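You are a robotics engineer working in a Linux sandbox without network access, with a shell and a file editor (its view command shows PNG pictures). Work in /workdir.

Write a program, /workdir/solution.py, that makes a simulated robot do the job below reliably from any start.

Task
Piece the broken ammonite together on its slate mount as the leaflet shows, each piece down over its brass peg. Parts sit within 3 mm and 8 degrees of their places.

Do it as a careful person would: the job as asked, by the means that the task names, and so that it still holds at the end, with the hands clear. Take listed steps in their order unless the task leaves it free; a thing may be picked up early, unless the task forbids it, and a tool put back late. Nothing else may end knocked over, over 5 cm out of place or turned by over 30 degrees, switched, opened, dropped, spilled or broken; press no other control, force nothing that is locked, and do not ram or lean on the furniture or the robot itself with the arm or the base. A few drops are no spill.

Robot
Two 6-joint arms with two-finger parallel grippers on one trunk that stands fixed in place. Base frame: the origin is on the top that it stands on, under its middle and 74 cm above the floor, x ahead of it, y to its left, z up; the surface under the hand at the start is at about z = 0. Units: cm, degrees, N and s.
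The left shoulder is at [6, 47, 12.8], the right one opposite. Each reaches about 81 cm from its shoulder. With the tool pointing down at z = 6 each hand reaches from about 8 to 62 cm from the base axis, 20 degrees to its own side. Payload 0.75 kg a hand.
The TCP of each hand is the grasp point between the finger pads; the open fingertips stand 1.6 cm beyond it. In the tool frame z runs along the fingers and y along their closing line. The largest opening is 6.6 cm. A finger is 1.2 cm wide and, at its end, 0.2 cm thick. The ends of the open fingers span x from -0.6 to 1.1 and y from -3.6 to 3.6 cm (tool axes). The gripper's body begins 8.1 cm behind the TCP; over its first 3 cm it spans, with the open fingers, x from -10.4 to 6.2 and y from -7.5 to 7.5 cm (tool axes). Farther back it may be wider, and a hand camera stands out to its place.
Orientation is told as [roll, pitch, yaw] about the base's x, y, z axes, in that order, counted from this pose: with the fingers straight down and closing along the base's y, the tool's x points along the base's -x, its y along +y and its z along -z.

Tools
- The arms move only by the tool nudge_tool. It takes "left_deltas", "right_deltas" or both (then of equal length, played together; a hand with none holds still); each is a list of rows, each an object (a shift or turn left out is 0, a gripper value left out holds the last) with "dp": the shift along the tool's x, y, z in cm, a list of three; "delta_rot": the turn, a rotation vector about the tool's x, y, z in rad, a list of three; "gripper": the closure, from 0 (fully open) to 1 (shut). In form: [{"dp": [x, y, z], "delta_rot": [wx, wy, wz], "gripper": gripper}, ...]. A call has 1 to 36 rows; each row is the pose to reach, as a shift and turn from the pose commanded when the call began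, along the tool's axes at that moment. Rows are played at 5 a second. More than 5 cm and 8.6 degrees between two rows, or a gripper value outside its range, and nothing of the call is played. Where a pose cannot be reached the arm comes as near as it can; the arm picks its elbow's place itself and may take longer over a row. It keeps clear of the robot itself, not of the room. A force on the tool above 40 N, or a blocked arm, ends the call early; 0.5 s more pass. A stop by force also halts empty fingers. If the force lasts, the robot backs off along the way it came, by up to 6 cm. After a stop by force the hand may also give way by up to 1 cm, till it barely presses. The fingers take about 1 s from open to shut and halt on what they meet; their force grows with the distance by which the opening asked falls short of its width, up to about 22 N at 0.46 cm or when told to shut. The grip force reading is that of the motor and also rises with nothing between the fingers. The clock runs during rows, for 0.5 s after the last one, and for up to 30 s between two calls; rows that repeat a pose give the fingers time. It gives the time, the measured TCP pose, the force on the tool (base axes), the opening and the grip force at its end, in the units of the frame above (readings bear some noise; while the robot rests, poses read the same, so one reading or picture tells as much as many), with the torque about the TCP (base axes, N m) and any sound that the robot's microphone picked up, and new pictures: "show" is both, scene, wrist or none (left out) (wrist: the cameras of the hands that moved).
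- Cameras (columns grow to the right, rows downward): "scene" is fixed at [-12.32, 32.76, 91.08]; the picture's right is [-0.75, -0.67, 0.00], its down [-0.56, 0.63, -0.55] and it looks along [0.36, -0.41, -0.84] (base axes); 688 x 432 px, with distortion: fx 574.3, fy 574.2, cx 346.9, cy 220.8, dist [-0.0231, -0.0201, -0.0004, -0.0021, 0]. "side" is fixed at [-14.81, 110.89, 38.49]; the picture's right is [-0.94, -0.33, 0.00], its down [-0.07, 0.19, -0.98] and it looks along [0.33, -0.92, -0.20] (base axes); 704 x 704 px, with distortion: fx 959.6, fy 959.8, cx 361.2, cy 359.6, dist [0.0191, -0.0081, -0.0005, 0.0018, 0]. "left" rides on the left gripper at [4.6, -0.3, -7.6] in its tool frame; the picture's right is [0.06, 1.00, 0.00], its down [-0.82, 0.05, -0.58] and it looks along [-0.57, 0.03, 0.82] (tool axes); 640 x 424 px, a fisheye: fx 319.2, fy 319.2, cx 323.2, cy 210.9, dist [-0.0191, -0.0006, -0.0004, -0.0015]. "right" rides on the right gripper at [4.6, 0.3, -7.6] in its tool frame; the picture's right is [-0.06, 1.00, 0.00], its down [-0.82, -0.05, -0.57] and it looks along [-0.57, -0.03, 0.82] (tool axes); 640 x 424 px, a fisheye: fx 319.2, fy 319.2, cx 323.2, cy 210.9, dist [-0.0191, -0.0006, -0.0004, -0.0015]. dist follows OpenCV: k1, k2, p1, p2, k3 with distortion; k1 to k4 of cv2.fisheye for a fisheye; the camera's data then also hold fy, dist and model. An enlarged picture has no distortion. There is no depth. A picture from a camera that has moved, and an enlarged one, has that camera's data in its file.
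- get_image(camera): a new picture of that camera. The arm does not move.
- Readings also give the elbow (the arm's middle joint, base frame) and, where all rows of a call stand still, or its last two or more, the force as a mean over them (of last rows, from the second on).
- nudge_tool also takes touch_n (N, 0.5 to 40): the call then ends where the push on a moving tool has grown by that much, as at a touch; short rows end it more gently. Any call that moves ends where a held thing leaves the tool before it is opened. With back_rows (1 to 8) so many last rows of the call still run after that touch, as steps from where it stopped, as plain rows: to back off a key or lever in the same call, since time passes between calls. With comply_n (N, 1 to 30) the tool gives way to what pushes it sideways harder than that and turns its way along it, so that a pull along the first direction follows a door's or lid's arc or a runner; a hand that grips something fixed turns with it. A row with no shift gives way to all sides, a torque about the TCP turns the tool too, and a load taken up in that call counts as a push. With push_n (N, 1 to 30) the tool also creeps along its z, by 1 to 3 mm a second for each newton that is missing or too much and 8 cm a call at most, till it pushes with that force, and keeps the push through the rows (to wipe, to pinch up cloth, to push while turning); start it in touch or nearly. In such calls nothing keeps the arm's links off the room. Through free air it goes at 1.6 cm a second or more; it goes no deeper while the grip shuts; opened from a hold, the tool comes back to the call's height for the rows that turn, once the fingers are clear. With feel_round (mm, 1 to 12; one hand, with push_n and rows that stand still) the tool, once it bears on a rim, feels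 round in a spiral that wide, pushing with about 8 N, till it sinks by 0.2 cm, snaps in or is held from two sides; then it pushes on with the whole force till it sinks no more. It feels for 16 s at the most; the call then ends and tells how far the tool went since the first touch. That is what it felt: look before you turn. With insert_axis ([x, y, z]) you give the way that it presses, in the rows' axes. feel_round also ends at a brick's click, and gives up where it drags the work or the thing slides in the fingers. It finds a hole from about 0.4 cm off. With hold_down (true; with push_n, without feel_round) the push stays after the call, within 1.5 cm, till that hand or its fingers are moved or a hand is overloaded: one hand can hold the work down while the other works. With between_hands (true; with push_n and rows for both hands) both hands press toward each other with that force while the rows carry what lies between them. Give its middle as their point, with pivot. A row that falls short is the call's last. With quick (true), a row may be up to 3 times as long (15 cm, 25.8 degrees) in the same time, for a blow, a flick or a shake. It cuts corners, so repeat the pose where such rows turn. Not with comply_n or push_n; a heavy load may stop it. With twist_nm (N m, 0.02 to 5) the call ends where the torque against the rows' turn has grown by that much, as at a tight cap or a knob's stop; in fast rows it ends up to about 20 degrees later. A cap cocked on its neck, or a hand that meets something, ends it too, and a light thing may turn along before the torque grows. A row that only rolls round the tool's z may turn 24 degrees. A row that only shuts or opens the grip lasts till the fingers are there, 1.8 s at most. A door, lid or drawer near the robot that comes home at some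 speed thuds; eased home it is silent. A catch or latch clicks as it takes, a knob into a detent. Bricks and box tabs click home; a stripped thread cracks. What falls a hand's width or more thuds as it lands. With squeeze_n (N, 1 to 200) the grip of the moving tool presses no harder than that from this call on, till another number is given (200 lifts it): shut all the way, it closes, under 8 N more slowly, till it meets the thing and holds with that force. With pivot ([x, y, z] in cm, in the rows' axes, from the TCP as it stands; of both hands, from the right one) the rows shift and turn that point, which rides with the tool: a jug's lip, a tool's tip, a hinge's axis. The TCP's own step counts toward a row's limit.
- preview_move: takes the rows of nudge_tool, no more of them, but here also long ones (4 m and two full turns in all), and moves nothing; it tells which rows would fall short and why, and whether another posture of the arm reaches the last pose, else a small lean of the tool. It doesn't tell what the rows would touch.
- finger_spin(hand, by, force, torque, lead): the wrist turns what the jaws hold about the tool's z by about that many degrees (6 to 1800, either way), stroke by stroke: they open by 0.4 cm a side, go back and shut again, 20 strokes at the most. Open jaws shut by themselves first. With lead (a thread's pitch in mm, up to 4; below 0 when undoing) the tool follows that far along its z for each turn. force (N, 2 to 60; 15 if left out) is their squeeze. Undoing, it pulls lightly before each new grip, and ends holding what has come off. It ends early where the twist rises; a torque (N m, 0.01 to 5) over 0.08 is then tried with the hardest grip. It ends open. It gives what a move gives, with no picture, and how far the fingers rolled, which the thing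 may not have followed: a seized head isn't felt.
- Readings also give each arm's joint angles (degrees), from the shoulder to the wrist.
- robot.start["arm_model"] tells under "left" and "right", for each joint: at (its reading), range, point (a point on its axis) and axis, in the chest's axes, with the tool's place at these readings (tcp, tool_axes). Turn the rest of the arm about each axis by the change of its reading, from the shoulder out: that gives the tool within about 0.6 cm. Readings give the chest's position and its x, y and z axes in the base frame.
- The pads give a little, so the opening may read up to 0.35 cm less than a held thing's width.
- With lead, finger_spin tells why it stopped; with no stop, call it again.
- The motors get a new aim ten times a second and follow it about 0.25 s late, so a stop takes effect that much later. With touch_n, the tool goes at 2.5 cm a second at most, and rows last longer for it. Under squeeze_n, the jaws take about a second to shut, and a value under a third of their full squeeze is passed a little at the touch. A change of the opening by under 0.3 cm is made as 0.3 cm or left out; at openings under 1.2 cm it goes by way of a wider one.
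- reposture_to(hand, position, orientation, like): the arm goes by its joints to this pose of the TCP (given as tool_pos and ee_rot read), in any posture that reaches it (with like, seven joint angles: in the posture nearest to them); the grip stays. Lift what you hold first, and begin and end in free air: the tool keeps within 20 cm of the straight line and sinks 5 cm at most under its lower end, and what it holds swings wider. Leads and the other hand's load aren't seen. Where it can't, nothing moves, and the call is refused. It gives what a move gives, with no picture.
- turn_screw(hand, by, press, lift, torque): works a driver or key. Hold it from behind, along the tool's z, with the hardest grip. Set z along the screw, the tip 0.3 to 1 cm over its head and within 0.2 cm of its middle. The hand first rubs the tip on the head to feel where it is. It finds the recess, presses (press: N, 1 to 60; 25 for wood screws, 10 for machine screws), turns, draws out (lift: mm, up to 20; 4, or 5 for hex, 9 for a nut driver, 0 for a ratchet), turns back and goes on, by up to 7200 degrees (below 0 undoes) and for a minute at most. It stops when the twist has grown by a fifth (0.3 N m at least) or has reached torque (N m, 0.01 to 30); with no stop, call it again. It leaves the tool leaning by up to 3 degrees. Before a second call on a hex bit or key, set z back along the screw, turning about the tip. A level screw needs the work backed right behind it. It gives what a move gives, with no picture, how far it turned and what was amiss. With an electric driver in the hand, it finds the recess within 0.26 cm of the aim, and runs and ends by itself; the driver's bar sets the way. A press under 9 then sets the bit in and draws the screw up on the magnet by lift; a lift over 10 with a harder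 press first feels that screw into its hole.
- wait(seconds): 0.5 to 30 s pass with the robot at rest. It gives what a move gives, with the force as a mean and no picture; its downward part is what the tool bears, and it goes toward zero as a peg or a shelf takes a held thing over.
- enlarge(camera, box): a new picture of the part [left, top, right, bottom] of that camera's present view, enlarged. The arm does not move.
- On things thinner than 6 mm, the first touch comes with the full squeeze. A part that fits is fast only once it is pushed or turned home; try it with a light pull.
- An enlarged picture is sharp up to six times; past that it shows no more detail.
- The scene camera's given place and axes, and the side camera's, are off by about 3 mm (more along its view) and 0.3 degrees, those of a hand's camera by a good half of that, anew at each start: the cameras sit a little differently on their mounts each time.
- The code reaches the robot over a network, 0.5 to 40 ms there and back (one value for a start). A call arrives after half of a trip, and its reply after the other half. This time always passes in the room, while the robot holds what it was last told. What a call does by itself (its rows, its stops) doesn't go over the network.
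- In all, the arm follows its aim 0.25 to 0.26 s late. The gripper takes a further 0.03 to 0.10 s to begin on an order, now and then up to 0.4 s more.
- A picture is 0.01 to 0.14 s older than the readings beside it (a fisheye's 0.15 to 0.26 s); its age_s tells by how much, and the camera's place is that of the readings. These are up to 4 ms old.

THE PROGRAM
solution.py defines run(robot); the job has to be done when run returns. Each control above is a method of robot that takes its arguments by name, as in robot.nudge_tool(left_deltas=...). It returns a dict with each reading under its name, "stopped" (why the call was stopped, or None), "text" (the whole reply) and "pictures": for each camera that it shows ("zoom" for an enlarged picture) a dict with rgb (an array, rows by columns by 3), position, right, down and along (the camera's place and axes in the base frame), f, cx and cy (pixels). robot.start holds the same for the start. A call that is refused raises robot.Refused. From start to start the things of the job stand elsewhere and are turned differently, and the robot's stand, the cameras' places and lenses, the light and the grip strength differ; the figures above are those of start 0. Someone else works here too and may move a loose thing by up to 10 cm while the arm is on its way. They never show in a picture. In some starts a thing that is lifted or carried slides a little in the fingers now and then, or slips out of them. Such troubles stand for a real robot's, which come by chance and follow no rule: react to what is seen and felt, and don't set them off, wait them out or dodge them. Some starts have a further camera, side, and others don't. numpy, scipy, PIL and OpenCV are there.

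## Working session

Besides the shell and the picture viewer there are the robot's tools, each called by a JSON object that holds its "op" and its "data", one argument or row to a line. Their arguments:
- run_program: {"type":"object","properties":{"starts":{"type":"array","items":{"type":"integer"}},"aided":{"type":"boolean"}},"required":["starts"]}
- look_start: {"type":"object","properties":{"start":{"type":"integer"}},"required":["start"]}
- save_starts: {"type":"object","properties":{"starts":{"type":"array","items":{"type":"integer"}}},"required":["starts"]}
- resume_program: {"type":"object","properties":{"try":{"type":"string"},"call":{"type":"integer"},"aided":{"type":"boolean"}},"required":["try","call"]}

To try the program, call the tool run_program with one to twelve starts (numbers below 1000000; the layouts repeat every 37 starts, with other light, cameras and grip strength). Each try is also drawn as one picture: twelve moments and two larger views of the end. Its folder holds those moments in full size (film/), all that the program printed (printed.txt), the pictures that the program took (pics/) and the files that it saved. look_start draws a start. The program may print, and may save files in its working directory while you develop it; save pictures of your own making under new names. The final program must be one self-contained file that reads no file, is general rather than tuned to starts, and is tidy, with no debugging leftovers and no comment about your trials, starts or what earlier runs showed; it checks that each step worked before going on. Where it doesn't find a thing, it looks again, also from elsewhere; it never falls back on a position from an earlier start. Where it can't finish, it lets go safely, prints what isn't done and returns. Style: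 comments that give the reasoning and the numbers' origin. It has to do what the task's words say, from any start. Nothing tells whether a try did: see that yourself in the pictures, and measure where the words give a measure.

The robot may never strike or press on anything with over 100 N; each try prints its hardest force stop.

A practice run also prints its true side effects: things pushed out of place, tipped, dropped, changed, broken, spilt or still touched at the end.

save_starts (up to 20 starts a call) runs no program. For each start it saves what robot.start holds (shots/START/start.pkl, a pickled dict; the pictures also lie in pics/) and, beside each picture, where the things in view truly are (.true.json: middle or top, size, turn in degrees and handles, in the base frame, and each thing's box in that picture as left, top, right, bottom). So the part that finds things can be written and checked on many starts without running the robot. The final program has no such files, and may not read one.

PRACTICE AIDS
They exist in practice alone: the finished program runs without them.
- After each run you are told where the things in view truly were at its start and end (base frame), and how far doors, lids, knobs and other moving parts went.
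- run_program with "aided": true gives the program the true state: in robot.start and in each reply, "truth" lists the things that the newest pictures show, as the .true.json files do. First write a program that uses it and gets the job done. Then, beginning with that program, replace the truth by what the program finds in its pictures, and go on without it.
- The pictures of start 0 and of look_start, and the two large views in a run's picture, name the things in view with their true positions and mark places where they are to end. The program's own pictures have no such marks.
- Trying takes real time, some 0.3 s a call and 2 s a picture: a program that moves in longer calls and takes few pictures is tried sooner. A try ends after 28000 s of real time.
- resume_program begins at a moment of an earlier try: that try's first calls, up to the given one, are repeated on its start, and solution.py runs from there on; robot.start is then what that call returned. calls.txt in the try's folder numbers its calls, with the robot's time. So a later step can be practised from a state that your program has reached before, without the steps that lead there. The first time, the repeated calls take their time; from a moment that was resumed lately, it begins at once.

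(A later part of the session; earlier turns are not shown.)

```bash
cd /workdir && cat src/b_vision.py
```

```text
# -------------------------------------------------------------------------------------- seeing

CELL, SHADOW = 0.2, 42      # the size of a map's cells, and how many a piece covers to each side
# A fit looks for edges within these shrinking windows (pixels); see edge_misses.
FROM_AFAR, FROM_CLOSE = (10, 7, 5, 3, 2, 2), (3, 3, 3, 3, 2, 2)


class View:
    """A picture with its camera.  `clear` marks the pixels that nothing known is covering."""

    def __init__(self, picture):
        self.rgb = picture["rgb"].astype(np.float32)
        self.focal = np.array([picture["f"], picture.get("fy", picture["f"])])
        self.centre = np.array([picture["cx"], picture["cy"]])
        self.model, self.dist = picture.get("model"), picture.get("dist")
        axes = np.array([picture["right"], picture["down"], picture["along"]]).T
        self.pose = shift(*picture["position"]) @ turn(*Rotation.from_matrix(axes).as_rotvec())
        self.clear = np.zeros(self.rgb.shape[:2], bool)
        self.clear[4:-4, 4:-4] = True
        if self.model == "fisheye":     # its corners are black
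            rows, columns = np.indices(self.clear.shape)
            radius = np.hypot(columns - self.centre[0], rows - self.centre[1])
            self.clear &= radius < 0.52 * self.clear.shape[1]
        # `warm` is 1 on shell, brass and wood and -1 on slate, felt and the table.  It goes by the
        # red that a pixel has beyond a grey one; the divide lies midway between the values measured
        # on shell and on felt.  What is burnt out has lost its colour, but is more likely shell.
        red, green, blue = cv2.split(cv2.GaussianBlur(self.rgb, (0, 0), 0.8))
        brightness = (red + green + blue) / 3 + 10
        grey = blue + brightness * np.percentile(((red - blue) / brightness)[self.clear], 15)
        warm = 2.5 * ((red - grey) / np.interp(brightness, [10, 120, 230], [12, 40, 44]) - 1)
        burnt = np.interp(red / np.percentile(red[self.clear], 99.9), [0.9, 0.97], [0, 1])
        warm = np.maximum(warm, burnt * (1.2 + np.maximum(red - grey, 0) / 40) - 1)
        self.warm = np.minimum(warm, 1).astype(np.float32)

    def project(self, points):
        x, y, z = np.moveaxis((points - self.pose[:3, 3]) @ self.pose[:3, :3], -1, 0)
        if self.model == "fisheye":
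            off_axis = np.hypot(x, y) + 1e-9
            angle = np.minimum(np.arctan2(off_axis, z), 1.55)   # the polynomial folds back beyond
            scale = angle * np.polyval(np.r_[self.dist[::-1], 1], angle ** 2) / off_axis
        else:
            scale = 1 / np.maximum(z, 0.1)
        x, y = x * scale, y * scale
        if self.model == "radial":
            k1, k2, p1, p2, k3 = self.dist
            r2 = np.minimum(x * x + y * y, 1.5)
            gain = 1 + r2 * (k1 + r2 * (k2 + r2 * k3))
            x, y = (x * gain + 2 * p1 * x * y + p2 * (r2 + 2 * x * x),
                    y * gain + 2 * p2 * x * y + p1 * (r2 + 2 * y * y))
        return np.stack([x, y], -1) * self.focal + self.centre

    def cover(self, bodies, margin=0):
        """The pixels that bodies (each given as rings) cover, widened by a margin in pixels."""
        mask = np.zeros(self.clear.shape, np.uint8)
        for rings in bodies:
            fill_rings(mask, self.project(rings))
        return cv2.dilate(mask, disc(margin)) > 0

    def without(self, bodies, margin):
        """The same view with these bodies masked out."""
        view = copy.copy(self)
        view.clear = self.clear & ~self.cover(bodies, margin)
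        return view

    def laid_out(self, centre, extent, height):
        """`warm` and `clear` on a level plane, in cells, with room for a shadow beyond `extent`."""
        steps = np.arange(-extent / CELL - SHADOW, extent / CELL + SHADOW) * CELL
        x, y = np.meshgrid(steps + centre[0], steps + centre[1])
        pixels = self.project(np.dstack([x, y, np.full(x.shape, height)]))
        clear = inside(self.clear, pixels)
        return sample(self.warm, pixels) * clear, clear

    def cast(self, points, height):
        """Where the rays through these points meet a level plane."""
        eye = self.pose[:3, 3]
        return eye[:2] + (points - eye)[..., :2] * (height - eye[2]) / (points - eye)[..., 2:]

    def shadow(self, k, pose):
        """The cells that piece k covers on the level plane through its middle."""
        middle = (pose @ MIDDLE[k])[:3, 3]
        cells = np.zeros((2 * SHADOW + 1, 2 * SHADOW + 1), np.uint8)
        fill_rings(cells, (self.cast(apply(pose, ROUGH[k]), middle[2]) - middle[:2]) / CELL + SHADOW)
        return cells


def disc(radius):
    return cv2.getStructuringElement(cv2.MORPH_ELLIPSE, (2 * radius + 1, 2 * radius + 1))


def fill_rings(mask, pixels):
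    fixed = np.round(np.clip(pixels, -5000, 5000) * 16).astype(np.int32)
    for i in range(len(fixed) - 1):
        cv2.fillConvexPoly(mask, cv2.convexHull(fixed[i:i + 2].reshape(-1, 2)), 1, cv2.LINE_8, 4)


def sample(image, pixels, method=cv2.INTER_LINEAR):
    pixels = pixels.astype(np.float32)
    return cv2.remap(image, pixels[..., 0], pixels[..., 1], method, borderMode=cv2.BORDER_REPLICATE)


def inside(mask, pixels):
    column, row = np.moveaxis(np.round(pixels).astype(int), -1, 0)
    within = (column >= 0) & (row >= 0) & (column < mask.shape[1]) & (row < mask.shape[0])
    return within & mask[row * within, column * within]


def best_peaks(response, offsets, window):
    """Place and strength of the best peak in each row; near peaks count for more than far ones."""
    left, middle, right = response[:, :-2], response[:, 1:-1], response[:, 2:]
    offsets = np.broadcast_to(offsets, response.shape)
    nearness = np.exp(-(offsets[:, 1:-1] / window) ** 2) * (abs(offsets[:, 1:-1]) <= window)
    merit = np.where((middle >= left) & (middle > right), middle * nearness, 0)
    at = np.arange(len(merit)), merit.argmax(1)
    between = 0.5 * (left[at] - right[at]) / np.minimum(left[at] - 2 * middle[at] + right[at], -1e-9)
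    place = offsets[:, 1:-1][at] + np.clip(between, -1, 1) * (offsets[:, 1] - offsets[:, 0])
    return place, np.where(merit[at] > 0, middle[at], 0)


def pixel_slopes(view, pose, points, normals):
    """How far the points move along their normals (pixels) for a small twist of their pose."""
    here = view.project(apply(pose, points))
    moved = np.array([apply(pose @ from_twist(step), points) for step in 1e-4 * np.eye(6)])
    return ((view.project(moved) - here) * normals).sum(-1).T / 1e-4


def robust_step(slopes, misses, scale, drift, spread):
    """The twist that best removes the misses, with the information that the misses hold.

    Misses beyond `scale` pixels lose their weight.  `drift` is the twist from the expected pose
    to the present one, `spread` the standard deviation of each of its six parts.
    """
    step, prior = np.zeros(6), np.diag(np.asarray(spread, float) ** -2)
    for _ in range(4):
        weights = 1 / (scale ** 2 + (misses - slopes @ step) ** 2)
        information = slopes.T @ (slopes * weights[:, None])
        step = np.linalg.solve(information + prior, slopes.T @ (weights * misses) - prior @ drift)
    return step, information


def spread_of(cm, degrees):
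    return np.r_[np.broadcast_to(cm, 3), np.broadcast_to(degrees, 3) * DEG]


def mount_bodies(mount, seated, pegs=True):
    """All that stands on the slate: the core, the seated pieces and the bare pegs."""
    bodies = [CORE] + [apply(SEAT[k], ROUGH[k]) for k in seated] + (PEGS if pegs else [])
    return [apply(mount, rings) for rings in bodies]


class MountFit:
    """The mount's pose, fitted to the white outlines in one view.

    The pose may differ from the guess by about `spread`, taken about the point `anchor`.
    """

    def __init__(self, view, guess, seated, anchor, spread, windows=(8, 5, 3, 2)):
        self.anchor = shift(*anchor)
        local = inv(self.anchor) @ guess
        points, ahead = apply(local, LINE_POINTS), apply(local, LINE_POINTS + 0.01 * LINE_ALONG)
        whiteness = view.rgb.min(2)
        pose, self.hits, self.share, self.information = self.anchor, 0, 0.0, np.zeros((6, 6))
        for window in windows:
            free = view.clear & ~view.cover(mount_bodies(pose @ local, seated), 3)
            pixels = view.project(apply(pose, points))
            seen = inside(free, pixels)
            self.expected = int(seen.sum())
            if self.expected < 5:
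                self.hits, self.share = 0, 0.0
                break
            pixels = pixels[seen]
            along = view.project(apply(pose, ahead[seen])) - pixels
            normals = perpendicular(along)
            # Profiles across the lines are sampled at a quarter of each line's width.
            stride = np.maximum(0.5, 25 * norm(along) * LINE_WIDTH[seen])
            offsets = stride[:, None] * np.arange(-2 * window - 8, 2 * window + 9)
            profiles = sample(whiteness, pixels[:, None] + offsets[..., None] * normals[:, None])
            ridges = gaussian_filter1d(profiles, 1.6, 1) - gaussian_filter1d(profiles, 3.6, 1)
            misses, strength = best_peaks(ridges, offsets, window)
            warm = sample(view.warm, (pixels + misses[:, None] * normals)[None])[0]
            found = (strength > 3) & (warm < 0.6)
            slopes = pixel_slopes(view, pose, points[seen][found], normals[found])
            step, self.information = robust_step(slopes, misses[found], window / 5,
                                                 to_twist(inv(self.anchor) @ pose), spread)
            pose = pose @ from_twist(step)
            self.hits = int((abs(misses[found] - slopes @ step) < 0.8).sum())
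            self.share = self.hits / self.expected
        self.pose = pose @ local
        self.good = self.hits >= 20 and self.share > 0.75


def find_mount(view, seated, spread):
    """Search a whole view for the outlines, at every turn.  Gives a good MountFit or None."""
    cell, corner, half = 0.25, np.array([-5.0, -55.0]), 56
    grid = np.stack(np.meshgrid(np.arange(300), np.arange(440)), -1) * cell + corner
    pixels = view.project(np.dstack([grid, np.full(grid.shape[:2], SLATE_TOP)]))
    thin = cv2.morphologyEx(view.rgb.min(2), cv2.MORPH_TOPHAT, disc(4))
    warm = view.warm > 0.6
    lines = np.clip(thin / 40 - 0.3, 0, 1) * (cv2.dilate(warm.astype(np.uint8), disc(1)) == 0)
    clear = inside(view.clear, pixels)
    lines = sample(cv2.GaussianBlur(lines, (0, 0), 1), pixels) * clear
    lines = cv2.GaussianBlur(lines, (0, 0), 1.2) - cv2.GaussianBlur(lines, (0, 0), 4)
    warm = sample(warm.astype(np.float32), pixels) * clear
    # The warm core has to stand inside the outlines; that rules out the leaflet's many lines.
    near_core = cv2.blur(warm, (45, 45))[half:-half, half:-half] > 0.05
    free = cKDTree(np.vstack([b.reshape(-1, 3) for b in mount_bodies(np.eye(4), seated)]))
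    bare = LINE_POINTS[free.query(LINE_POINTS)[0] > 0.9] if seated else LINE_POINTS
    candidates = []
    for yaw in np.arange(0, 360, 5) * DEG:
        pattern = np.zeros((2 * half + 1, 2 * half + 1), np.float32)
        columns, rows = np.round(apply(turn(z=yaw), bare)[:, :2].T / cell + half).astype(int)
        pattern[rows, columns] = 1
        _, score, _, place = cv2.minMaxLoc(correlate(lines, pattern) * near_core)
        candidates.append((score, yaw, *((np.array(place) + half) * cell + corner)))
    fits = [MountFit(view, level_pose(x, y, SLATE_TOP, yaw), seated, (x, y, SLATE_TOP), spread,
                     (12, 12, 8, 8, 5, 3, 2)) for _, yaw, x, y in sorted(candidates)[-14:]]
    return max((fit for fit in fits if fit.good), key=lambda fit: fit.hits * fit.share, default=None)


def contour_samples(view, k, pose):
    """Where a piece's edges should show: pixels, outward normals, points on the piece, and
    which of them lie on its silhouette (the others are the rims of its broken faces)."""
    rings = SHAPE[k]
    pixels = view.project(apply(pose, rings))
    origin = pixels.min((0, 1)) - 2
    size = (pixels.max((0, 1)) + 2 - origin).max()
    zoom = min(5, 700 / size)
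    mask = np.zeros((int(size * zoom) + 2,) * 2, np.uint8)
    fill_rings(mask, (pixels - origin) * zoom)
    border = max(cv2.findContours(mask, cv2.RETR_EXTERNAL, cv2.CHAIN_APPROX_NONE)[0], key=len)
    border, stride = border[:, 0].astype(float), max(1, int(2.5 * zoom))
    normals = perpendicular(gaussian_filter1d(border, 4, 0, order=1, mode="wrap")[::stride])
    edge = gaussian_filter1d(border, 2, 0, mode="wrap")[::stride] / zoom + origin
    points = rings.reshape(-1, 3)[cKDTree(pixels.reshape(-1, 2)).query(edge)[1]]
    silhouette, outer = cKDTree(edge), len(edge)
    eye = apply(inv(pose), view.pose[:3, 3])
    for end, outward in ((0, -1), (-1, 1)):
        facing = outward * np.cross(rings[end, -1] - rings[end, 0], [0, 0, 1])
        if facing @ (eye - rings[end, 0]) > 0:
            apart = silhouette.query(pixels[end, 1:-1])[0] > 5
            edge = np.r_[edge, pixels[end, 1:-1][apart]]
            normals = np.r_[normals, perpendicular(pixels[end, 2:] - pixels[end, :-2])[apart]]
            points = np.r_[points, rings[end, 1:-1][apart]]
    seen = inside(view.clear, edge)
    return edge[seen], normals[seen], points[seen], (np.arange(len(edge)) < outer)[seen]


def edge_misses(view, edge, normals, outer, window):
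    """How far along its normal each edge really lies, and whether one was found."""
    offsets = np.arange(-window - 3, window + 3.01, 0.5)
    across = edge[:, None] + offsets[:, None] * normals[:, None]
    if window > 3:      # from afar only the end of the warm colour is safe; ribs would mislead
        cooling = -gaussian_filter1d(sample(view.warm, across), 2, 1, order=1)
        misses, strength = best_peaks(cooling, offsets, window)
        found = outer & (strength > 0.1)
    else:
        slope = gaussian_filter1d(sample(view.rgb, across, cv2.INTER_CUBIC), 1.5, 1, order=1)
        contrast = np.sqrt((slope ** 2).mean(2) + 2 * (slope[..., 0] - slope[..., 2]) ** 2)
        misses, strength = best_peaks(contrast, offsets, window)
        found = strength > 2
    return misses, found & inside(view.clear, edge + misses[:, None] * normals)


def fit_piece(views, k, pose, spread, windows=FROM_AFAR):
    """Fit piece k to its edges in the views.  Gives its pose and the share of edges that match."""
    expected, share = pose, 0.0
    for window in windows:
        slopes, misses, count = [np.zeros((0, 6))], [np.zeros(0)], 0
        for view in views:
            edge, normals, points, outer = contour_samples(view, k, pose)
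            if len(edge):
                miss, found = edge_misses(view, edge, normals, outer, window)
                slopes.append(pixel_slopes(view, pose, points[found], normals[found]))
                misses.append(miss[found])
                count += len(edge)
        if count < 20:
            return pose, 0.0
        slopes, misses = np.vstack(slopes), np.concatenate(misses)
        step, _ = robust_step(slopes, misses, window / 3, to_twist(inv(expected) @ pose), spread)
        pose = pose @ from_twist(step)
        share = (abs(misses - slopes @ step) < 0.9).sum() / count
    return pose, share


def jolts(count, spread):
    """Small random poses.  A fit can catch on a rib or a shadow; a jolt shakes it loose."""
    return map(from_twist, np.random.default_rng(0).normal(size=(count, 6)) * spread)


def turns_of(k, attitudes):
    """Poses of piece k about its middle: these attitudes at every heading."""
    return [turn(z=yaw * DEG) @ attitude @ inv(MIDDLE[k])
            for attitude in attitudes for yaw in range(0, 360, 12)]


def correlate(image, pattern):
    return cv2.matchTemplate(image, pattern.astype(np.float32), cv2.TM_CCORR)


def spot_pieces(view, kinds, attitudes, centre, extent):
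    """Rough (k, pose) guesses for the warm shapes within `extent` of a point.

    The view is laid out on a level plane, and matched with the shadows that pieces of these kinds
    and attitudes would throw on it from the camera.
    """
    plane = 2.7         # about the height of a lying piece's middle
    warm, clear = view.laid_out(centre, extent, plane)
    # Burnt-out ribs are filled in; the boards' wooden rims, narrower than any piece, are wiped out.
    warm = np.where(warm > -0.5, cv2.morphologyEx(warm, cv2.MORPH_CLOSE, disc(3)), warm)
    warm = cv2.morphologyEx(warm, cv2.MORPH_OPEN, disc(3)) * clear
    shapes = (warm[SHADOW:-SHADOW, SHADOW:-SHADOW] > 0.5).astype(np.uint8)
    guesses = []
    for left, top, width, height, area in cv2.connectedComponentsWithStats(shapes)[2][1:]:
        if not 2.5 < area * CELL ** 2 < 200:
            continue
        patch = warm[top:top + height + 2 * SHADOW, left:left + width + 2 * SHADOW]
        cells = np.dstack(np.meshgrid(range(left, left + width), range(top, top + height)))
        places = cells.reshape(-1, 2) * CELL - extent + centre
        middle = places.mean(0)
        trials = [(k, shift(*middle, plane) @ pose) for k in kinds for pose in turns_of(k, attitudes)]
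        scores = []
        for k, pose in trials:
            body = view.shadow(k, pose)
            rim = cv2.dilate(body, disc(2)) - body
            scores.append(correlate(patch, body / max(body.sum(), 1) - rim / max(rim.sum(), 1)))
        scores = np.reshape(scores, (len(trials), -1)) / 2
        while scores.max() > 0.5:
            distance = norm(places - places[scores.max(0).argmax()])
            near, best = np.where(distance < 1.5, scores, 0), []
            for i in np.argsort(-near.max(1)):
                k, pose = trials[i]
                if near[i].max() < near.max() - 0.25 or len(best) == 16:
                    break
                if all(k != j or angle_between(pose, other) > 35 * DEG for j, other in best):
                    best.append((k, shift(*places[near[i].argmax()] - middle) @ pose))
            guesses += best
            scores[:, distance < 2.2] = 0
    return guesses


def spot_on_ammonite(views, k, mount):
    """Rough poses for a piece that has fallen on the ammonite, which is masked out in the views.

    Being of the same colour, it shows only where it hides the slate between and beside the whorls.
    So the best poses are those that cover the most warmth, and no slate, in all views together.
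    The place is found first, then the attitude.
    """
    centre = (mount @ POLE @ shift(z=3.4))[:3, 3]
    for extent, attitudes in ((11, UPRIGHT), (4, TUMBLED)):
        steps = np.arange(1 - extent, extent - 1, extent / 20)
        places = centre + np.stack(np.meshgrid(steps, steps, np.linspace(-1.5, 1.5, 11)), -1)
        places = places.reshape(len(steps), -1, 3)
        maps = [(view, view.laid_out(centre, extent, centre[2])[0],
                 (view.cast(places, centre[2]) - centre[:2] + extent) / CELL) for view in views]
        found = []
        for pose in turns_of(k, attitudes):
            scores = sum(sample(correlate(warm, view.shadow(k, shift(*centre) @ pose)), cells)
                         for view, warm, cells in maps)
            found.append((scores.max(), shift(*places.reshape(-1, 3)[scores.argmax()]) @ pose))
        poses = [pose for _, pose in sorted(found, key=FIRST, reverse=True)]
        centre = (poses[0] @ MIDDLE[k])[:3, 3]
    return poses[:80]


def in_sight(views, k, pose):
    return np.mean([inside(view.clear, view.project(apply(pose, ROUGH[k]))) for view in views])


def merit_of(views, k, pose, share):
    """The share of matching edges, marked down by as much of the piece as is out of sight."""
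    return share * (0.6 + 0.4 * in_sight(views, k, pose))


def fitted(views, k, pose, windows=FROM_AFAR):
    """The (merit, pose) of a loose piece, fitted from a rough pose."""
    pose, share = fit_piece(views, k, pose, spread_of(1, 15), windows)
    return merit_of(views, k, pose, share), pose


def best_fit(views, k, poses, windows):
    """The best (merit, pose) of piece k in the views, from several rough poses."""
    def shaken(best):
        for jolt in jolts(10, spread_of(0.15, 8)):
            if best[0] < 0.9:
                pose = best[1] @ MIDDLE[k] @ jolt @ inv(MIDDLE[k])
                best = max(best, fitted(views, k, pose, windows[1:3] + FROM_CLOSE[2:]), key=FIRST)
        return best

    found = sorted((fitted(views, k, pose, windows) for pose in poses), key=FIRST)
    return max(map(shaken, found[-3:]), key=FIRST, default=(0.0, None))


def locate(views, k, guesses):
    """The best (merit, pose) of piece k in all the views, from (view, pose) guesses."""
    found = sorted((fitted([view], k, pose) for view, pose in guesses), key=FIRST)
    return best_fit(views, k, [pose for _, pose in found[-10:]], FROM_AFAR)
```

```bash
cd /workdir && grep -E "sight|SETBACK" runs/023_start165/notes.txt | cut -c1-130 | head -50; cat dev/show.py; cd dev && python show.py 023_start165 0.7 70 72 74 76 78 80
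```

```text
[55] sight 0 0.99 [34.51 21.42  0.78] tilt 0.02 roll 0.01 moved 0.46
[67] SETBACK piece 1 injected drop
[75] sight 0 0.61 [20.06  4.92  0.48] tilt 99.30 roll -99.55 moved 11.93
[81] sight 0 0.58 [41.84 15.5   0.8 ] tilt 8.47 roll 0.43 moved 15.89
[101] sight 0 0.72 [30.42  8.42  0.27] tilt 49.95 roll 49.91 moved 13.18
[108] sight 0 0.56 [29.81  9.13  1.51] tilt 87.60 roll 87.58 moved 11.80
[114] sight 0 0.65 [29.94  9.53  1.68] tilt 163.23 roll 167.49 moved 12.76
[136] sight 0 0.16 [48.34 30.61  1.38] tilt 96.67 roll -97.89 moved 3.11
[142] sight 0 0.56 [41.38 17.33  1.89] tilt 99.81 roll 99.81 moved 16.52
[148] sight 0 0.00 [47.32 28.61  2.31] tilt 95.25 roll -98.94 moved 0.00
[168] sight 0 0.82 [30.4   9.05  1.43] tilt 91.04 roll 91.04 moved 22.12
[174] sight 0 0.64 [30.55  9.68  0.33] tilt 20.57 roll 10.78 moved 23.16
[180] sight 0 0.67 [29.91  9.5   1.65] tilt 160.23 roll 168.53 moved 3.51
[200] sight 0 0.31 [47.36 28.3   2.33] tilt 102.27 roll -103.07 moved 1.09
[206] sight 0 0.14 [47.11 29.22  2.38] tilt 90.27 roll -90.35 moved 1.78
[212] sight 0 0.00 [47.01 28.68  2.24] tilt 90.87 roll -91.00 moved 0.00
[227] SETBACK piece 1 its pose is not the same from one look to the next
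[235] sight 0 0.84 [30.17  8.61  0.95] tilt 90.96 roll 90.97 moved 13.60
[241] sight 0 0.93 [30.08  8.58  1.06] tilt 88.10 roll 88.08 moved 0.24
[244] SETBACK piece 1 the fingers did not get down beside it
[252] sight 0 0.89 [30.1   8.57  1.02] tilt 88.96 roll 88.96 moved 0.09
[256] sight 0 0.83 [30.2   8.54  1.11] tilt 90.05 roll 90.05 moved 0.14
[264] sight 0 0.67 [19.97  5.35  1.77] tilt 78.87 roll -78.54 moved 8.04
[270] sight 0 0.81 [23.3   8.24  1.06] tilt 96.03 roll 96.05 moved 1.56
[276] sight 0 0.65 [19.92  5.96  0.32] tilt 99.93 roll -105.41 moved 6.08
[303] sight 0 0.26 [ 34.29 -37.96   3.22] tilt 93.98 roll -94.29 moved 1.59
[309] sight 0 0.30 [ 34.1  -38.26   2.52] tilt 77.10 roll -71.31 moved 1.00
[315] sight 0 0.00 [ 34.23 -37.65   2.97] tilt 86.32 roll -84.23 moved 0.00
[342] sight 0 0.44 [20.86 30.55  0.73] tilt 122.13 roll -135.73 moved 6.19
[348] sight 0 0.20 [25.22 28.14  2.83] tilt 88.28 roll -87.26 moved 1.34
[354] sight 0 0.63 [24.22  5.98  8.07] tilt 139.12 roll -144.89 moved 25.67
[354] SETBACK piece 1 it is nowhere to be seen
[356] SETBACK piece 1 it is nowhere to be seen
[358] SETBACK piece 1 it is nowhere to be seen
[360] SETBACK piece 1 it is nowhere to be seen
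[362] SETBACK piece 1 it is nowhere to be seen
from lib import *
d=sys.argv[1]; log,files=runviews(d); ims=[];lab=[]; sc=float(sys.argv[2])
for i in map(int,sys.argv[3:]):
    i=min(files,key=lambda j:abs(j-i)); v=getview(log,files,i); im=cv2.resize(bgr(v),None,fx=sc,fy=sc,interpolation=cv2.INTER_CUBIC if sc>1 else cv2.INTER_AREA)
    for key in ('held','sits'):
        for e in log[i][3].get(key,[]):
            for a in contour_samples(v,e['k'],e['pose'])[0]: cv2.circle(im,tuple(map(int,((a+.5)*sc-.5).round())),1 if sc>1 else 0,(255,0,255),-1)
    if sc>1: im=im[:int(330*sc),int(160*sc):int(480*sc)]
    ims.append(im); lab.append(i)
mont(ims,min(int(1800/ims[0].shape[1]),len(ims)),'v/a.png',1,lab)
```

```bash
cd /workdir/dev && python show.py 023_start165 0.9 71 73 75 266 268 270
```

```text
(no output)
```

View /workdir/dev/v/a.png

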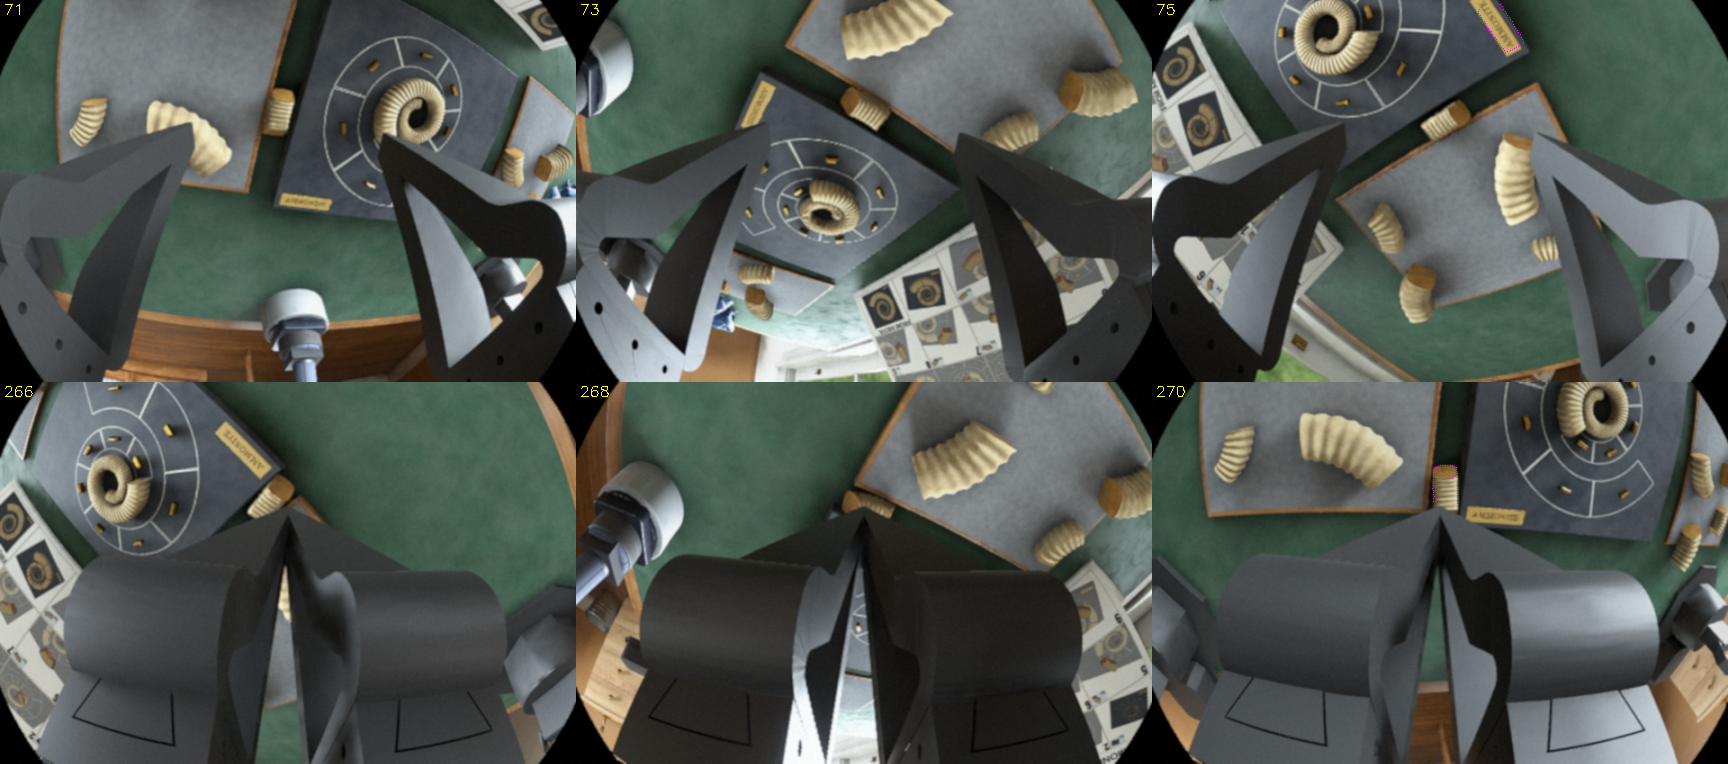

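```bash
cd /workdir && cat dev/t27.py dev/lib.py && cat src/d_plan.py
```

```text
from lib import *
import re
from multiprocessing import Pool
cv2.setNumThreads(1)
def one(a):
    d,i,k,old=a; log,files=runviews(d); J=fakejob(d); J.seated=set(range(k)); T=truth_at(log,i); W=J.mount@inv(T.pop('mount'))
    I=[j for j in (i-4,i-2,i) if j in files]
    if 'held' in log[I[0]][3] or 'sits' in log[I[0]][3]: I=I[1:]
    V=[getview(log,files,j) for j in I]; t=T[k][1]
    J.loose={j:W@p for j,(p,_) in T.items() if j>=k}
    J.loose[k]=level_pose(*(J.loose[k][:2,3]+[2,1.5]),1.6,1.0); t0=time.time(); del NOTES[:]
    m,p=J.sight(k,V); e=norm(centre(k,p)-apply(W,np.array(t['centre'])))
    print(d,i,k,len(V),'old',old,'new %.2f err %.2f'%(m,e),'tilt',t['tilt'],round(tilt_of(p)/DEG),'z',t['centre'][2],'t',round(time.time()-t0),NOTES[0] if len(NOTES)>1 else '',flush=True)
if __name__=='__main__':
    A=[]
    for d in sorted(os.path.basename(p) for a in sys.argv[2:] for p in glob.glob(f'../runs/{a}*')):
        for l in open(f'../runs/{d}/notes.txt'):
            m=re.match(r'\[(\d+)\] sight (\d) ([\d.]+)',l)
            if m and float(m[3])<float(sys.argv[1]): A.append((d,int(m[1]),int(m[2]),m[3]))
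    with Pool(2) as P: P.map(one,A,1)
import glob, json, pickle, sys, os, time
for _f in sorted(glob.glob('/workdir/src/[a-z]_*.py')): exec(compile(open(_f).read(),_f,'exec'))
from mont import mont
np.set_printoptions(precision=2,suppress=True,linewidth=190)
def loadv(p):
    p=p[:-4] if p.endswith('.png') else p
    d=json.load(open(p+'.json')); d['rgb']=cv2.imread(p+'.png')[...,::-1].copy()
    if 'dist' in d: d['dist']=np.array(d['dist'])
    return View(d)
def truth(i,cam='scene'): return json.load(open(f'/workdir/shots/{i}/pics/000_{cam}.true.json'))['things']
def bgr(v): return v.rgb[...,::-1].astype(np.uint8).copy()
def drawp(v,k,pose,size=400,pad=15):
    C=contour_samples(v,k,pose)[0]; A=v.project(apply(pose,SHAPE[k])).reshape(-1,2); lo=np.clip(A.min(0)-pad,0,[600,400]).astype(int); hi=np.maximum((A.max(0)+pad).astype(int),lo+20)
    f=size/(hi-lo).max(); im=cv2.resize(bgr(v)[lo[1]:hi[1],lo[0]:hi[0]],None,fx=f,fy=f,interpolation=cv2.INTER_CUBIC)
    for a in C: cv2.circle(im,tuple(map(int,((a-lo+.5)*f).round())),1,(255,0,255),-1)
    return im
def runviews(d):
    """yield (index, View with the pose the program used, log extras)"""
    log=pickle.load(open(f'/workdir/runs/{d}/log.pkl','rb'))
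    files=sorted(f for f in glob.glob(f'/workdir/runs/{d}/pics/*.png') if '/000_' not in f)
    files.sort(key=lambda f:int(os.path.basename(f).split('_')[0]))
    ent=[(i,l) for i,l in enumerate(log) if i and l[2]['pictures']]
    assert len(files)==len(ent),(len(files),len(ent))
    return log,{i:f for (i,l),f in zip(ent,files)}
def getview(log,files,i):
    v=loadv(files[i]); e=log[i][3]['view'][0]; v.pose=e['pose']; v.tool=e['tool']
    v.clear&=~v.cover([apply(e['tool'],r) for r in fingers(e['opening'])],6); return v
SZ=[4.5,5.0,5.6,6.2,6.9,7.6,8.5,9.4,10.4]
def tpose(t):
    k=int(np.argmin(abs(np.array(SZ)-max(t['size'])))); P=SHAPE[k].reshape(-1,3); c=(P.min(0)+P.max(0))/2
    return k,level_pose(*t['centre'],(t['yaw']+180)*DEG)@shift(*-c)
def tworld(i):
    T=[t for f in glob.glob(f'/workdir/shots/{i}/pics/*.true.json') for t in json.load(open(f))['things']]
    m=[t for t in T if 'mount' in t['name']][0]
    return level_pose(*m['centre'][:2],1.5,m['yaw']*DEG),dict(tpose(t) for t in T if 'piece' in t['name']),T
def fakearms(i):
    class R: start=pickle.load(open(f'/workdir/shots/{i}/start.pkl','rb'))
    return [Arm(R,h) for h in ('left','right')]
def tagged(log,tag): return [(i,l[3][tag][0]) for i,l in enumerate(log) if tag in l[3]]
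def truth_at(log,i):
    out={}
    for l in log[:i+1]:
        for t in l[2].get('truth') or []:
            if 'piece' in t['name']: k,p=tpose(t); out[k]=(p,t)
            if 'mount' in t['name']: out['mount']=level_pose(*t['centre'][:2],SLATE_TOP,t['yaw']*DEG)
    return out
def runmount(d):
    import re
    l=[x for x in open(f'/workdir/runs/{d}/notes.txt') if 'calibrated' in x][-1]
    m=re.search(r'\[\s*(-?[\d.]+)\s+(-?[\d.]+)\s*\] (-?[\d.]+)',l); return level_pose(float(m[1]),float(m[2]),SLATE_TOP,float(m[3])*DEG)
def fakejob(d):
    J=Job.__new__(Job); J.mount=runmount(d); J.seated=set(); J.loose={}; return J
def centre(k,pose):
    P=SHAPE[k].reshape(-1,3); return apply(pose,(P.min(0)+P.max(0))/2)
def _hide(v,b,m): v.clear=v.without(b,m).clear
View.hide=_hide
def note(*a): NOTES.append(' '.join(f'{x:.2f}' if isinstance(x,float) else str(x) for x in a))
def keep(*a,**k): pass
NOTES=[]

# ------------------------------------------------------------------------------------ planning

CARRY_HEIGHT = 6.8      # of a carried piece's underside: 1.5 cm over the tallest thing in its way
SKEW = -math.atan(math.log(2.1) / (2 * math.pi))    # the centre line runs outward by this angle
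PAD = shift(0.2, 0, 0.9)                            # the spot of the pads that is to bear
EASY_LEAN = 27 * DEG    # leaning this much, the tool can swing all round within the wrist's range
# The gripper's body, from the robot's data sheet: the fingers' rail and, across it, the housing.
# The last points are the corners of the wrist.
BODY = np.array([(x, y, -8.1) for x in np.linspace(-10.4, 6.2, 15)
                 for y in np.linspace(-7.5, 7.5, 13) if abs(x) < 4 or abs(y) < 4]
                + [(x, y, -20) for x in (-4, 4) for y in (-4, 4)])
# How a piece can be set down.  Of its ends, the thin one makes the steadier foot.  Tipped sideways
# by less than 50 degrees it sinks on to its underside, and a hand can lean just enough for that.
FLAT, UPSIDE_DOWN, *TIPPED = [turn(x=roll * DEG) @ turn(z=-SKEW) for roll in (0, 180, 39, -39)]
STANDING = turn(y=-90 * DEG) @ turn(z=SECTOR / 2)

# The tool's pose is given in the piece's frame.  With no place, the piece goes to its seat; with
# an opening of zero, it is pushed to its place.
Step = collections.namedtuple("Step", "arm tool opening place", defaults=(None, None))
NO_WAY = math.inf, None


def ways_to_pinch(k, arms):
    """Across the piece's width or its height, at or near its middle, and from all round.  A small
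    piece is taken less deep, which keeps the fingertips 0.5 cm above the ground."""
    options = []
    for along, side, pitch, flip in itertools.product((0, -0.18, 0.18), (0, 90),
                                                      range(-180, 180, 6), (0, 180)):
        tool = (inv(SEAT[k]) @ seat_pose(k + along) @ MIDDLE[k] @ turn(z=SKEW) @ turn(x=side * DEG)
                @ turn(y=pitch * DEG) @ turn(z=flip * DEG)
                @ shift(z=max(1.2 - MIDDLE[k][2, 3], 0)) @ DOWN @ inv(PAD))
        options += [(6 * abs(along), Step(arm, tool)) for arm in arms]
    return options


def lean_of(tool):
    return math.pi - tilt_of(tool)


def eased(tool):
    """The tool's pose with no more than an easy lean."""
    excess, axis = lean_of(tool) - EASY_LEAN, np.cross(tool[2, :3], [0, 0, 1])
    return tool @ turn(*excess * axis / norm(axis)) if excess > 0 else tool


def lowest(k, pose):
    return apply(pose, SHAPE[k][::4])[..., 2].min()


def raised(pose, height):
    return shift(z=max(height - pose[2, 3], 0)) @ pose


def overhang(tool):
    """How far out the foot of the leaflet has to be for the gripper's body to clear it.  The
    leaflet stands behind the work and leans back by 0.73 cm for each cm of height."""
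    x, _, z = apply(tool, BODY).T
    return (x - 0.7 * z).max()


def far_edge(mount):
    return mount[0, 3] + abs(mount[0, :2]) @ SLATE_HALF


def cheapest(options):
    return min(options, key=FIRST, default=NO_WAY)


def weighed(options, cost_of):
    """The options with a further cost added, without those that it rules out."""
    options = ((cost + cost_of(step), step) for cost, step in options)
    return [option for option in options if option[0] < math.inf]


class Planner:
    """Chooses the next step that brings piece k nearer to its seat.

    Options are (cost, Step).  Costs are points: 1 is a little awkward, 7 means touching something.
    """

    def __init__(self, mount, seated, loose, k):
        self.mount, self.to_mount, self.k, self.lying = mount, inv(mount), k, loose[k]
        bodies = [apply(pose, SHAPE[j][::2]) for j, pose in loose.items() if j != k]
        bodies += [apply(mount @ SEAT[j], SHAPE[j][::2]) for j in seated] + mount_bodies(mount, ())
        points = np.vstack([rings.reshape(-1, 3) for rings in bodies])
        self.obstacles, self.footprints = cKDTree(points), cKDTree(points[:, :2])

    def clearance(self, points):
        """The distance from these points to the slate and to what stands about, up to 2 cm."""
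        local = apply(self.to_mount, points)
        to_slate = np.maximum((abs(local[..., :2]) - SLATE_HALF).max(-1), local[..., 2] + 0.3)
        to_things = self.obstacles.query(points, distance_upper_bound=2)[0]
        return min(to_slate.min(), to_things.min(), 2)

    def room(self, pose):
        """How much free slate there is around the piece.  Fingers may be out beyond the slate's
        edge or over its label, so these count as 1.3 cm farther off."""
        outline = apply(pose, ROUGH[self.k][:, ::2].reshape(-1, 3))
        local = apply(self.to_mount, outline)[:, :2]
        to_step = min((SLATE_HALF - abs(local)).min(), (local - LABEL_CORNER).max(1).min())
        return min(self.footprints.query(outline[:, :2])[0].min(), to_step + 1.3)

    def leaning(self, piece, step):
        """The cost of the tool's lean at a piece; its body has to stay above the piece's ground."""
        tool = piece @ step.tool
        if apply(tool, BODY)[:, 2].min() < lowest(self.k, piece) + 0.6:
            return math.inf
        return (lean_of(tool) / (25 * DEG)) ** 2

    def crowding(self, piece, step):
        """The cost of leaning and stretching, and of the gripper's body coming near things, the
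        leaflet or the robot's trunk."""
        tool, cost = piece @ step.tool, self.leaning(piece, step)
        lifted = shift(z=CARRY_HEIGHT - lowest(self.k, piece)) @ tool
        if not (cost < math.inf and step.arm.reaches(tool, lifted, eased(lifted))):
            return math.inf
        body = apply(tool, BODY)
        clearance = min(self.clearance(body), body[:, 2].min() - BOARD_TOP)
        if clearance < 0.6:
            return math.inf
        open_table = max(far_edge(self.mount), apply(piece, ROUGH[self.k])[..., 0].max())
        stretch = 35 - step.arm.joints_for(tool)[2] / DEG
        return (cost + 4 * max(0, 1.8 - clearance) + max(0, overhang(tool) - open_table)
                + 2 * max(0, 7 - norm(body[:, :2]).min()) + 0.1 * max(0, stretch))

    def touching(self, tool, opening):
        """The cost of the open fingers coming near other things or the side of the slate."""
        wedges = np.array([np.linspace(rings[0], rings[1], 14) for rings in fingers(opening)])
        return 12 * max(0, 0.6 - self.clearance(apply(tool, wedges)))

    def pinching(self, step):
        """The same where the piece lies, and that of their passing close by the piece itself."""
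        narrowed = 2 * HALF_WIDTH[self.k] + 2 - step.opening
        return self.touching(self.lying @ step.tool, step.opening) + 0.8 * narrowed

    @staticmethod
    def repeating(failed, step):
        """The cost of a grip much like one that has just failed."""
        return sum(3 for other in failed if angle_between(other.tool, step.tool) < 20 * DEG
                   and norm(other.tool[:3, 3] - step.tool[:3, 3]) < 0.5)

    def by_way_of_slate(self, best, picks, onward, detour, attitude, resting):
        """The better of `best` and a detour: with one of the `picks` the piece is set on the slate
        in this attitude and comes to rest, and one of the `onward` grips takes it up again."""
        attitude, resting = (pose @ inv(MIDDLE[self.k]) for pose in (attitude, resting))
        attitude, resting = (shift(z=-lowest(self.k, pose)) @ pose for pose in (attitude, resting))
        picks = [option for option in picks if self.leaning(attitude, option[1]) < math.inf]
        if cheapest(picks)[0] + detour >= best[0]:
            return best
        onward = [option for option in onward if self.leaning(resting, option[1]) < math.inf]
        least = (cheapest(weighed(picks, partial(self.leaning, attitude)))[0]
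                 + cheapest(weighed(onward, partial(self.leaning, resting)))[0])
        spots = [self.mount @ level_pose(x, y, 0, yaw * DEG) for x, y, yaw in
                 itertools.product(range(-11, 12, 2), range(-10, 11, 2), range(0, 360, 30))]
        rooms = [self.room(spot @ resting) for spot in spots]
        for room, spot in sorted(zip(rooms, spots), key=FIRST, reverse=True):
            if room < 1.0 or least + detour >= best[0]:
                break
            cost, step = cheapest(weighed(picks, partial(self.crowding, spot @ attitude)))
            if cost + detour < best[0]:
                cost += detour + cheapest(weighed(onward, partial(self.crowding, spot @ resting)))[0]
                cost += self.touching(spot @ attitude @ step.tool, 2 * HALF_WIDTH[self.k] + 1.3)
                best = cheapest([best, (cost, step._replace(place=spot @ attitude))])
                detour += 0.05      # later spots are tighter, and the search has to end
        return best

    def ways_to_slide(self, arms):
        """A piece that has fallen against the slate's side leaves no room for a finger there.  The
        shut fingertips can push it along that side, toward the robot, to the open table."""
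        points = apply(self.lying, ROUGH[self.k]).reshape(-1, 3)
        centre = points.mean(0)
        offset = centre - self.mount[:3, 3]
        beyond = abs(offset @ self.mount[:3, :2]) - SLATE_HALF
        if not 0 < beyond.max() < HALF_WIDTH[self.k] + 0.8 or beyond.min() > 0.5:
            return []
        along, away = self.mount[:3, np.argsort(beyond)].T
        along, away = -along * np.sign(along @ centre), away * np.sign(away @ offset)
        tips = centre + along * (((points - centre) @ along).min() - 1.3)
        tips[2] = max(tips[2] - 0.4, BOARD_TOP + 0.3)
        # It goes until it is past the corner, but only 8 cm before the next look.
        distance = min(8, SLATE_HALF[beyond.argmin()] - along @ offset + 3.5)
        place = shift(*distance * (along + 0.05 * away)) @ self.lying
        options = []
        for arm, pitch, flip in itertools.product(arms, range(-36, 37, 6), (0, 180)):
            tool = (level_pose(*tips, math.atan2(along[1], along[0])) @ turn(y=pitch * DEG)
                    @ turn(z=flip * DEG) @ DOWN @ shift(-PAD[0, 3], 0, -FINGERTIP))
            step = Step(arm, inv(self.lying) @ tool, 0, place)
            cost = max(self.crowding(self.lying, step), self.crowding(place, step))
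            options.append((cost + self.touching(tool, 0), step))
        return options

    def plan(self, arms, failed):
        """Each arm reaches only part of the mount.  So a piece may have to be laid on the slate
        first, to be taken from there by the other hand or with another grip.

        One grip can turn a piece by a quarter at the most.  So one that has fallen on its side is
        set down tipped, and one that lies upside down is stood on its end first; where it lies
        too tight for that, it is moved to the open slate as it is.
        """
        grips, seat = ways_to_pinch(self.k, arms), self.mount @ SEAT[self.k]
        picks = []
        for cost, step in weighed(grips, partial(self.crowding, self.lying)):
            cost += self.repeating(failed, step)
            picks.append(cheapest(weighed([(cost, step._replace(opening=2 * HALF_WIDTH[self.k] + gap))
                                           for gap in (2.0, 1.3, 0.8)], self.pinching)))

        def seating(step):
            return self.crowding(seat, step) if lean_of(step.tool) < EASY_LEAN else math.inf

        best, onward = cheapest(weighed(picks, seating)), weighed(grips, seating)
        for detour, attitudes, resting in ((4, [FLAT] + TIPPED, FLAT), (10, [STANDING], STANDING),
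                                           (22, [UPSIDE_DOWN], UPSIDE_DOWN)):
            for attitude in attitudes:
                best = self.by_way_of_slate(best, picks, onward, detour, attitude, resting)
            onward = weighed(grips, partial(self.leaning, resting))
        if failed:      # the longer sliding goes on, the sooner a grip gets another turn
            best = cheapest([best] + weighed(self.ways_to_slide(arms), lambda _: 1.5 * len(failed)))
        self.cost = best[0]  #DEV
        if best[0] == math.inf:
            raise Setback("no hand can take it from where it lies to its seat")
        return best[1]
```

```bash
cd /workdir && cp -r src dev/src_v5 && cd dev && time python t27.py 0.82 023_start165 016_start157 016_start159 2>&1 | cut -c1-150 | sort > /tmp/base27.txt; wc -l /tmp/base27.txt; cat /tmp/base27.txt | cut -c1-100
```

```text
24 /tmp/base27.txt
016_start159 133 0 3 old 0.77 new 0.77 err 0.12 tilt 0 7 z 1.0 t 12 on top? 0.64 0.77 [37.07 13.66  
016_start159 339 2 2 old 0.81 new 0.80 err 0.42 tilt 58 55 z 1.7 t 11 on top? 0.80 0.80 [ 36.98 -15.
023_start165 101 0 2 old 0.72 new 0.70 err 26.82 tilt 89 24 z 1.2 t 12 on top? 0.68 0.70 [ 32.26 -16
023_start165 108 0 3 old 0.56 new 0.79 err 0.19 tilt 89 90 z 1.2 t 14 on top? 0.79 0.79 [30.12  8.53
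023_start165 114 0 3 old 0.65 new 0.54 err 0.65 tilt 89 163 z 1.2 t 11 on top? 0.65 0.63 [29.93  9.5
023_start165 136 0 2 old 0.16 new 0.08 err 3.11 tilt 89 0 z 1.2 t 2 on top? 0.00 0.00 [28.58  4.83  
023_start165 142 0 3 old 0.56 new 0.69 err 0.27 tilt 89 93 z 1.2 t 16 on top? 0.66 0.69 [30.15  8.73
023_start165 148 0 3 old 0.00 new 0.54 err 0.64 tilt 89 162 z 1.2 t 12 on top? 0.66 0.64 [29.95  9.5
023_start165 174 0 3 old 0.64 new 0.61 err 0.79 tilt 89 30 z 1.2 t 14 on top? 0.61 0.60 [30.09 10.35
023_start165 180 0 3 old 0.67 new 0.53 err 0.64 tilt 89 161 z 1.2 t 13 on top? 0.67 0.65 [29.94  9.5
023_start165 200 0 2 old 0.31 new 0.08 err 3.11 tilt 89 0 z 1.2 t 3 on top? 0.00 0.00 [29.82  7.81  
023_start165 206 0 3 old 0.14 new 0.64 err 0.46 tilt 89 87 z 1.2 t 15 on top? 0.64 0.64 [30.1  10.75
023_start165 212 0 3 old 0.00 new 0.56 err 0.65 tilt 89 161 z 1.2 t 13 on top? 0.69 0.68 [29.92  9.5
023_start165 264 0 2 old 0.67 new 0.88 err 0.22 tilt 97 99 z 1.2 t 8 
023_start165 270 0 3 old 0.81 new 0.58 err 0.84 tilt 97 82 z 1.2 t 16 on top? 0.58 0.60 [22.44 10.29
023_start165 276 0 3 old 0.65 new -0.26 err 3.93 tilt 97 98 z 1.2 t 12 on top? 0.63 0.65 [19.86  6.3
023_start165 303 0 3 old 0.26 new 0.08 err 3.10 tilt 97 0 z 1.2 t 4 on top? 0.00 0.00 [ 34.12 -13.29
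023_start165 309 0 3 old 0.30 new 0.39 err 7.35 tilt 97 101 z 1.2 t 12 on top? 0.39 0.60 [24.98  5.6
023_start165 315 0 3 old 0.00 new 0.31 err 1.52 tilt 97 57 z 1.2 t 16 on top? 0.58 0.59 [22.82  9.25
023_start165 342 0 3 old 0.44 new 0.71 err 12.59 tilt 97 176 z 1.2 t 15 on top? 0.62 0.66 [30.62  0.
023_start165 348 0 3 old 0.20 new 0.08 err 3.10 tilt 97 0 z 1.2 t 7 on top? 0.00 0.59 [ 30.08 -14.04
023_start165 354 0 3 old 0.63 new -0.15 err 4.38 tilt 97 105 z 1.2 t 12 on top? 0.64 0.64 [19.95  6.
023_start165 75 0 3 old 0.61 new -0.12 err 10.49 tilt 89 91 z 1.2 t 18 on top? 0.63 0.63 [20.04  4.1
023_start165 81 0 3 old 0.58 new 0.58 err 0.61 tilt 89 159 z 1.2 t 16 on top? 0.68 0.69 [29.94  9.5 
real	2m31.972s
user	4m51.632s
sys	0m0.307s
```

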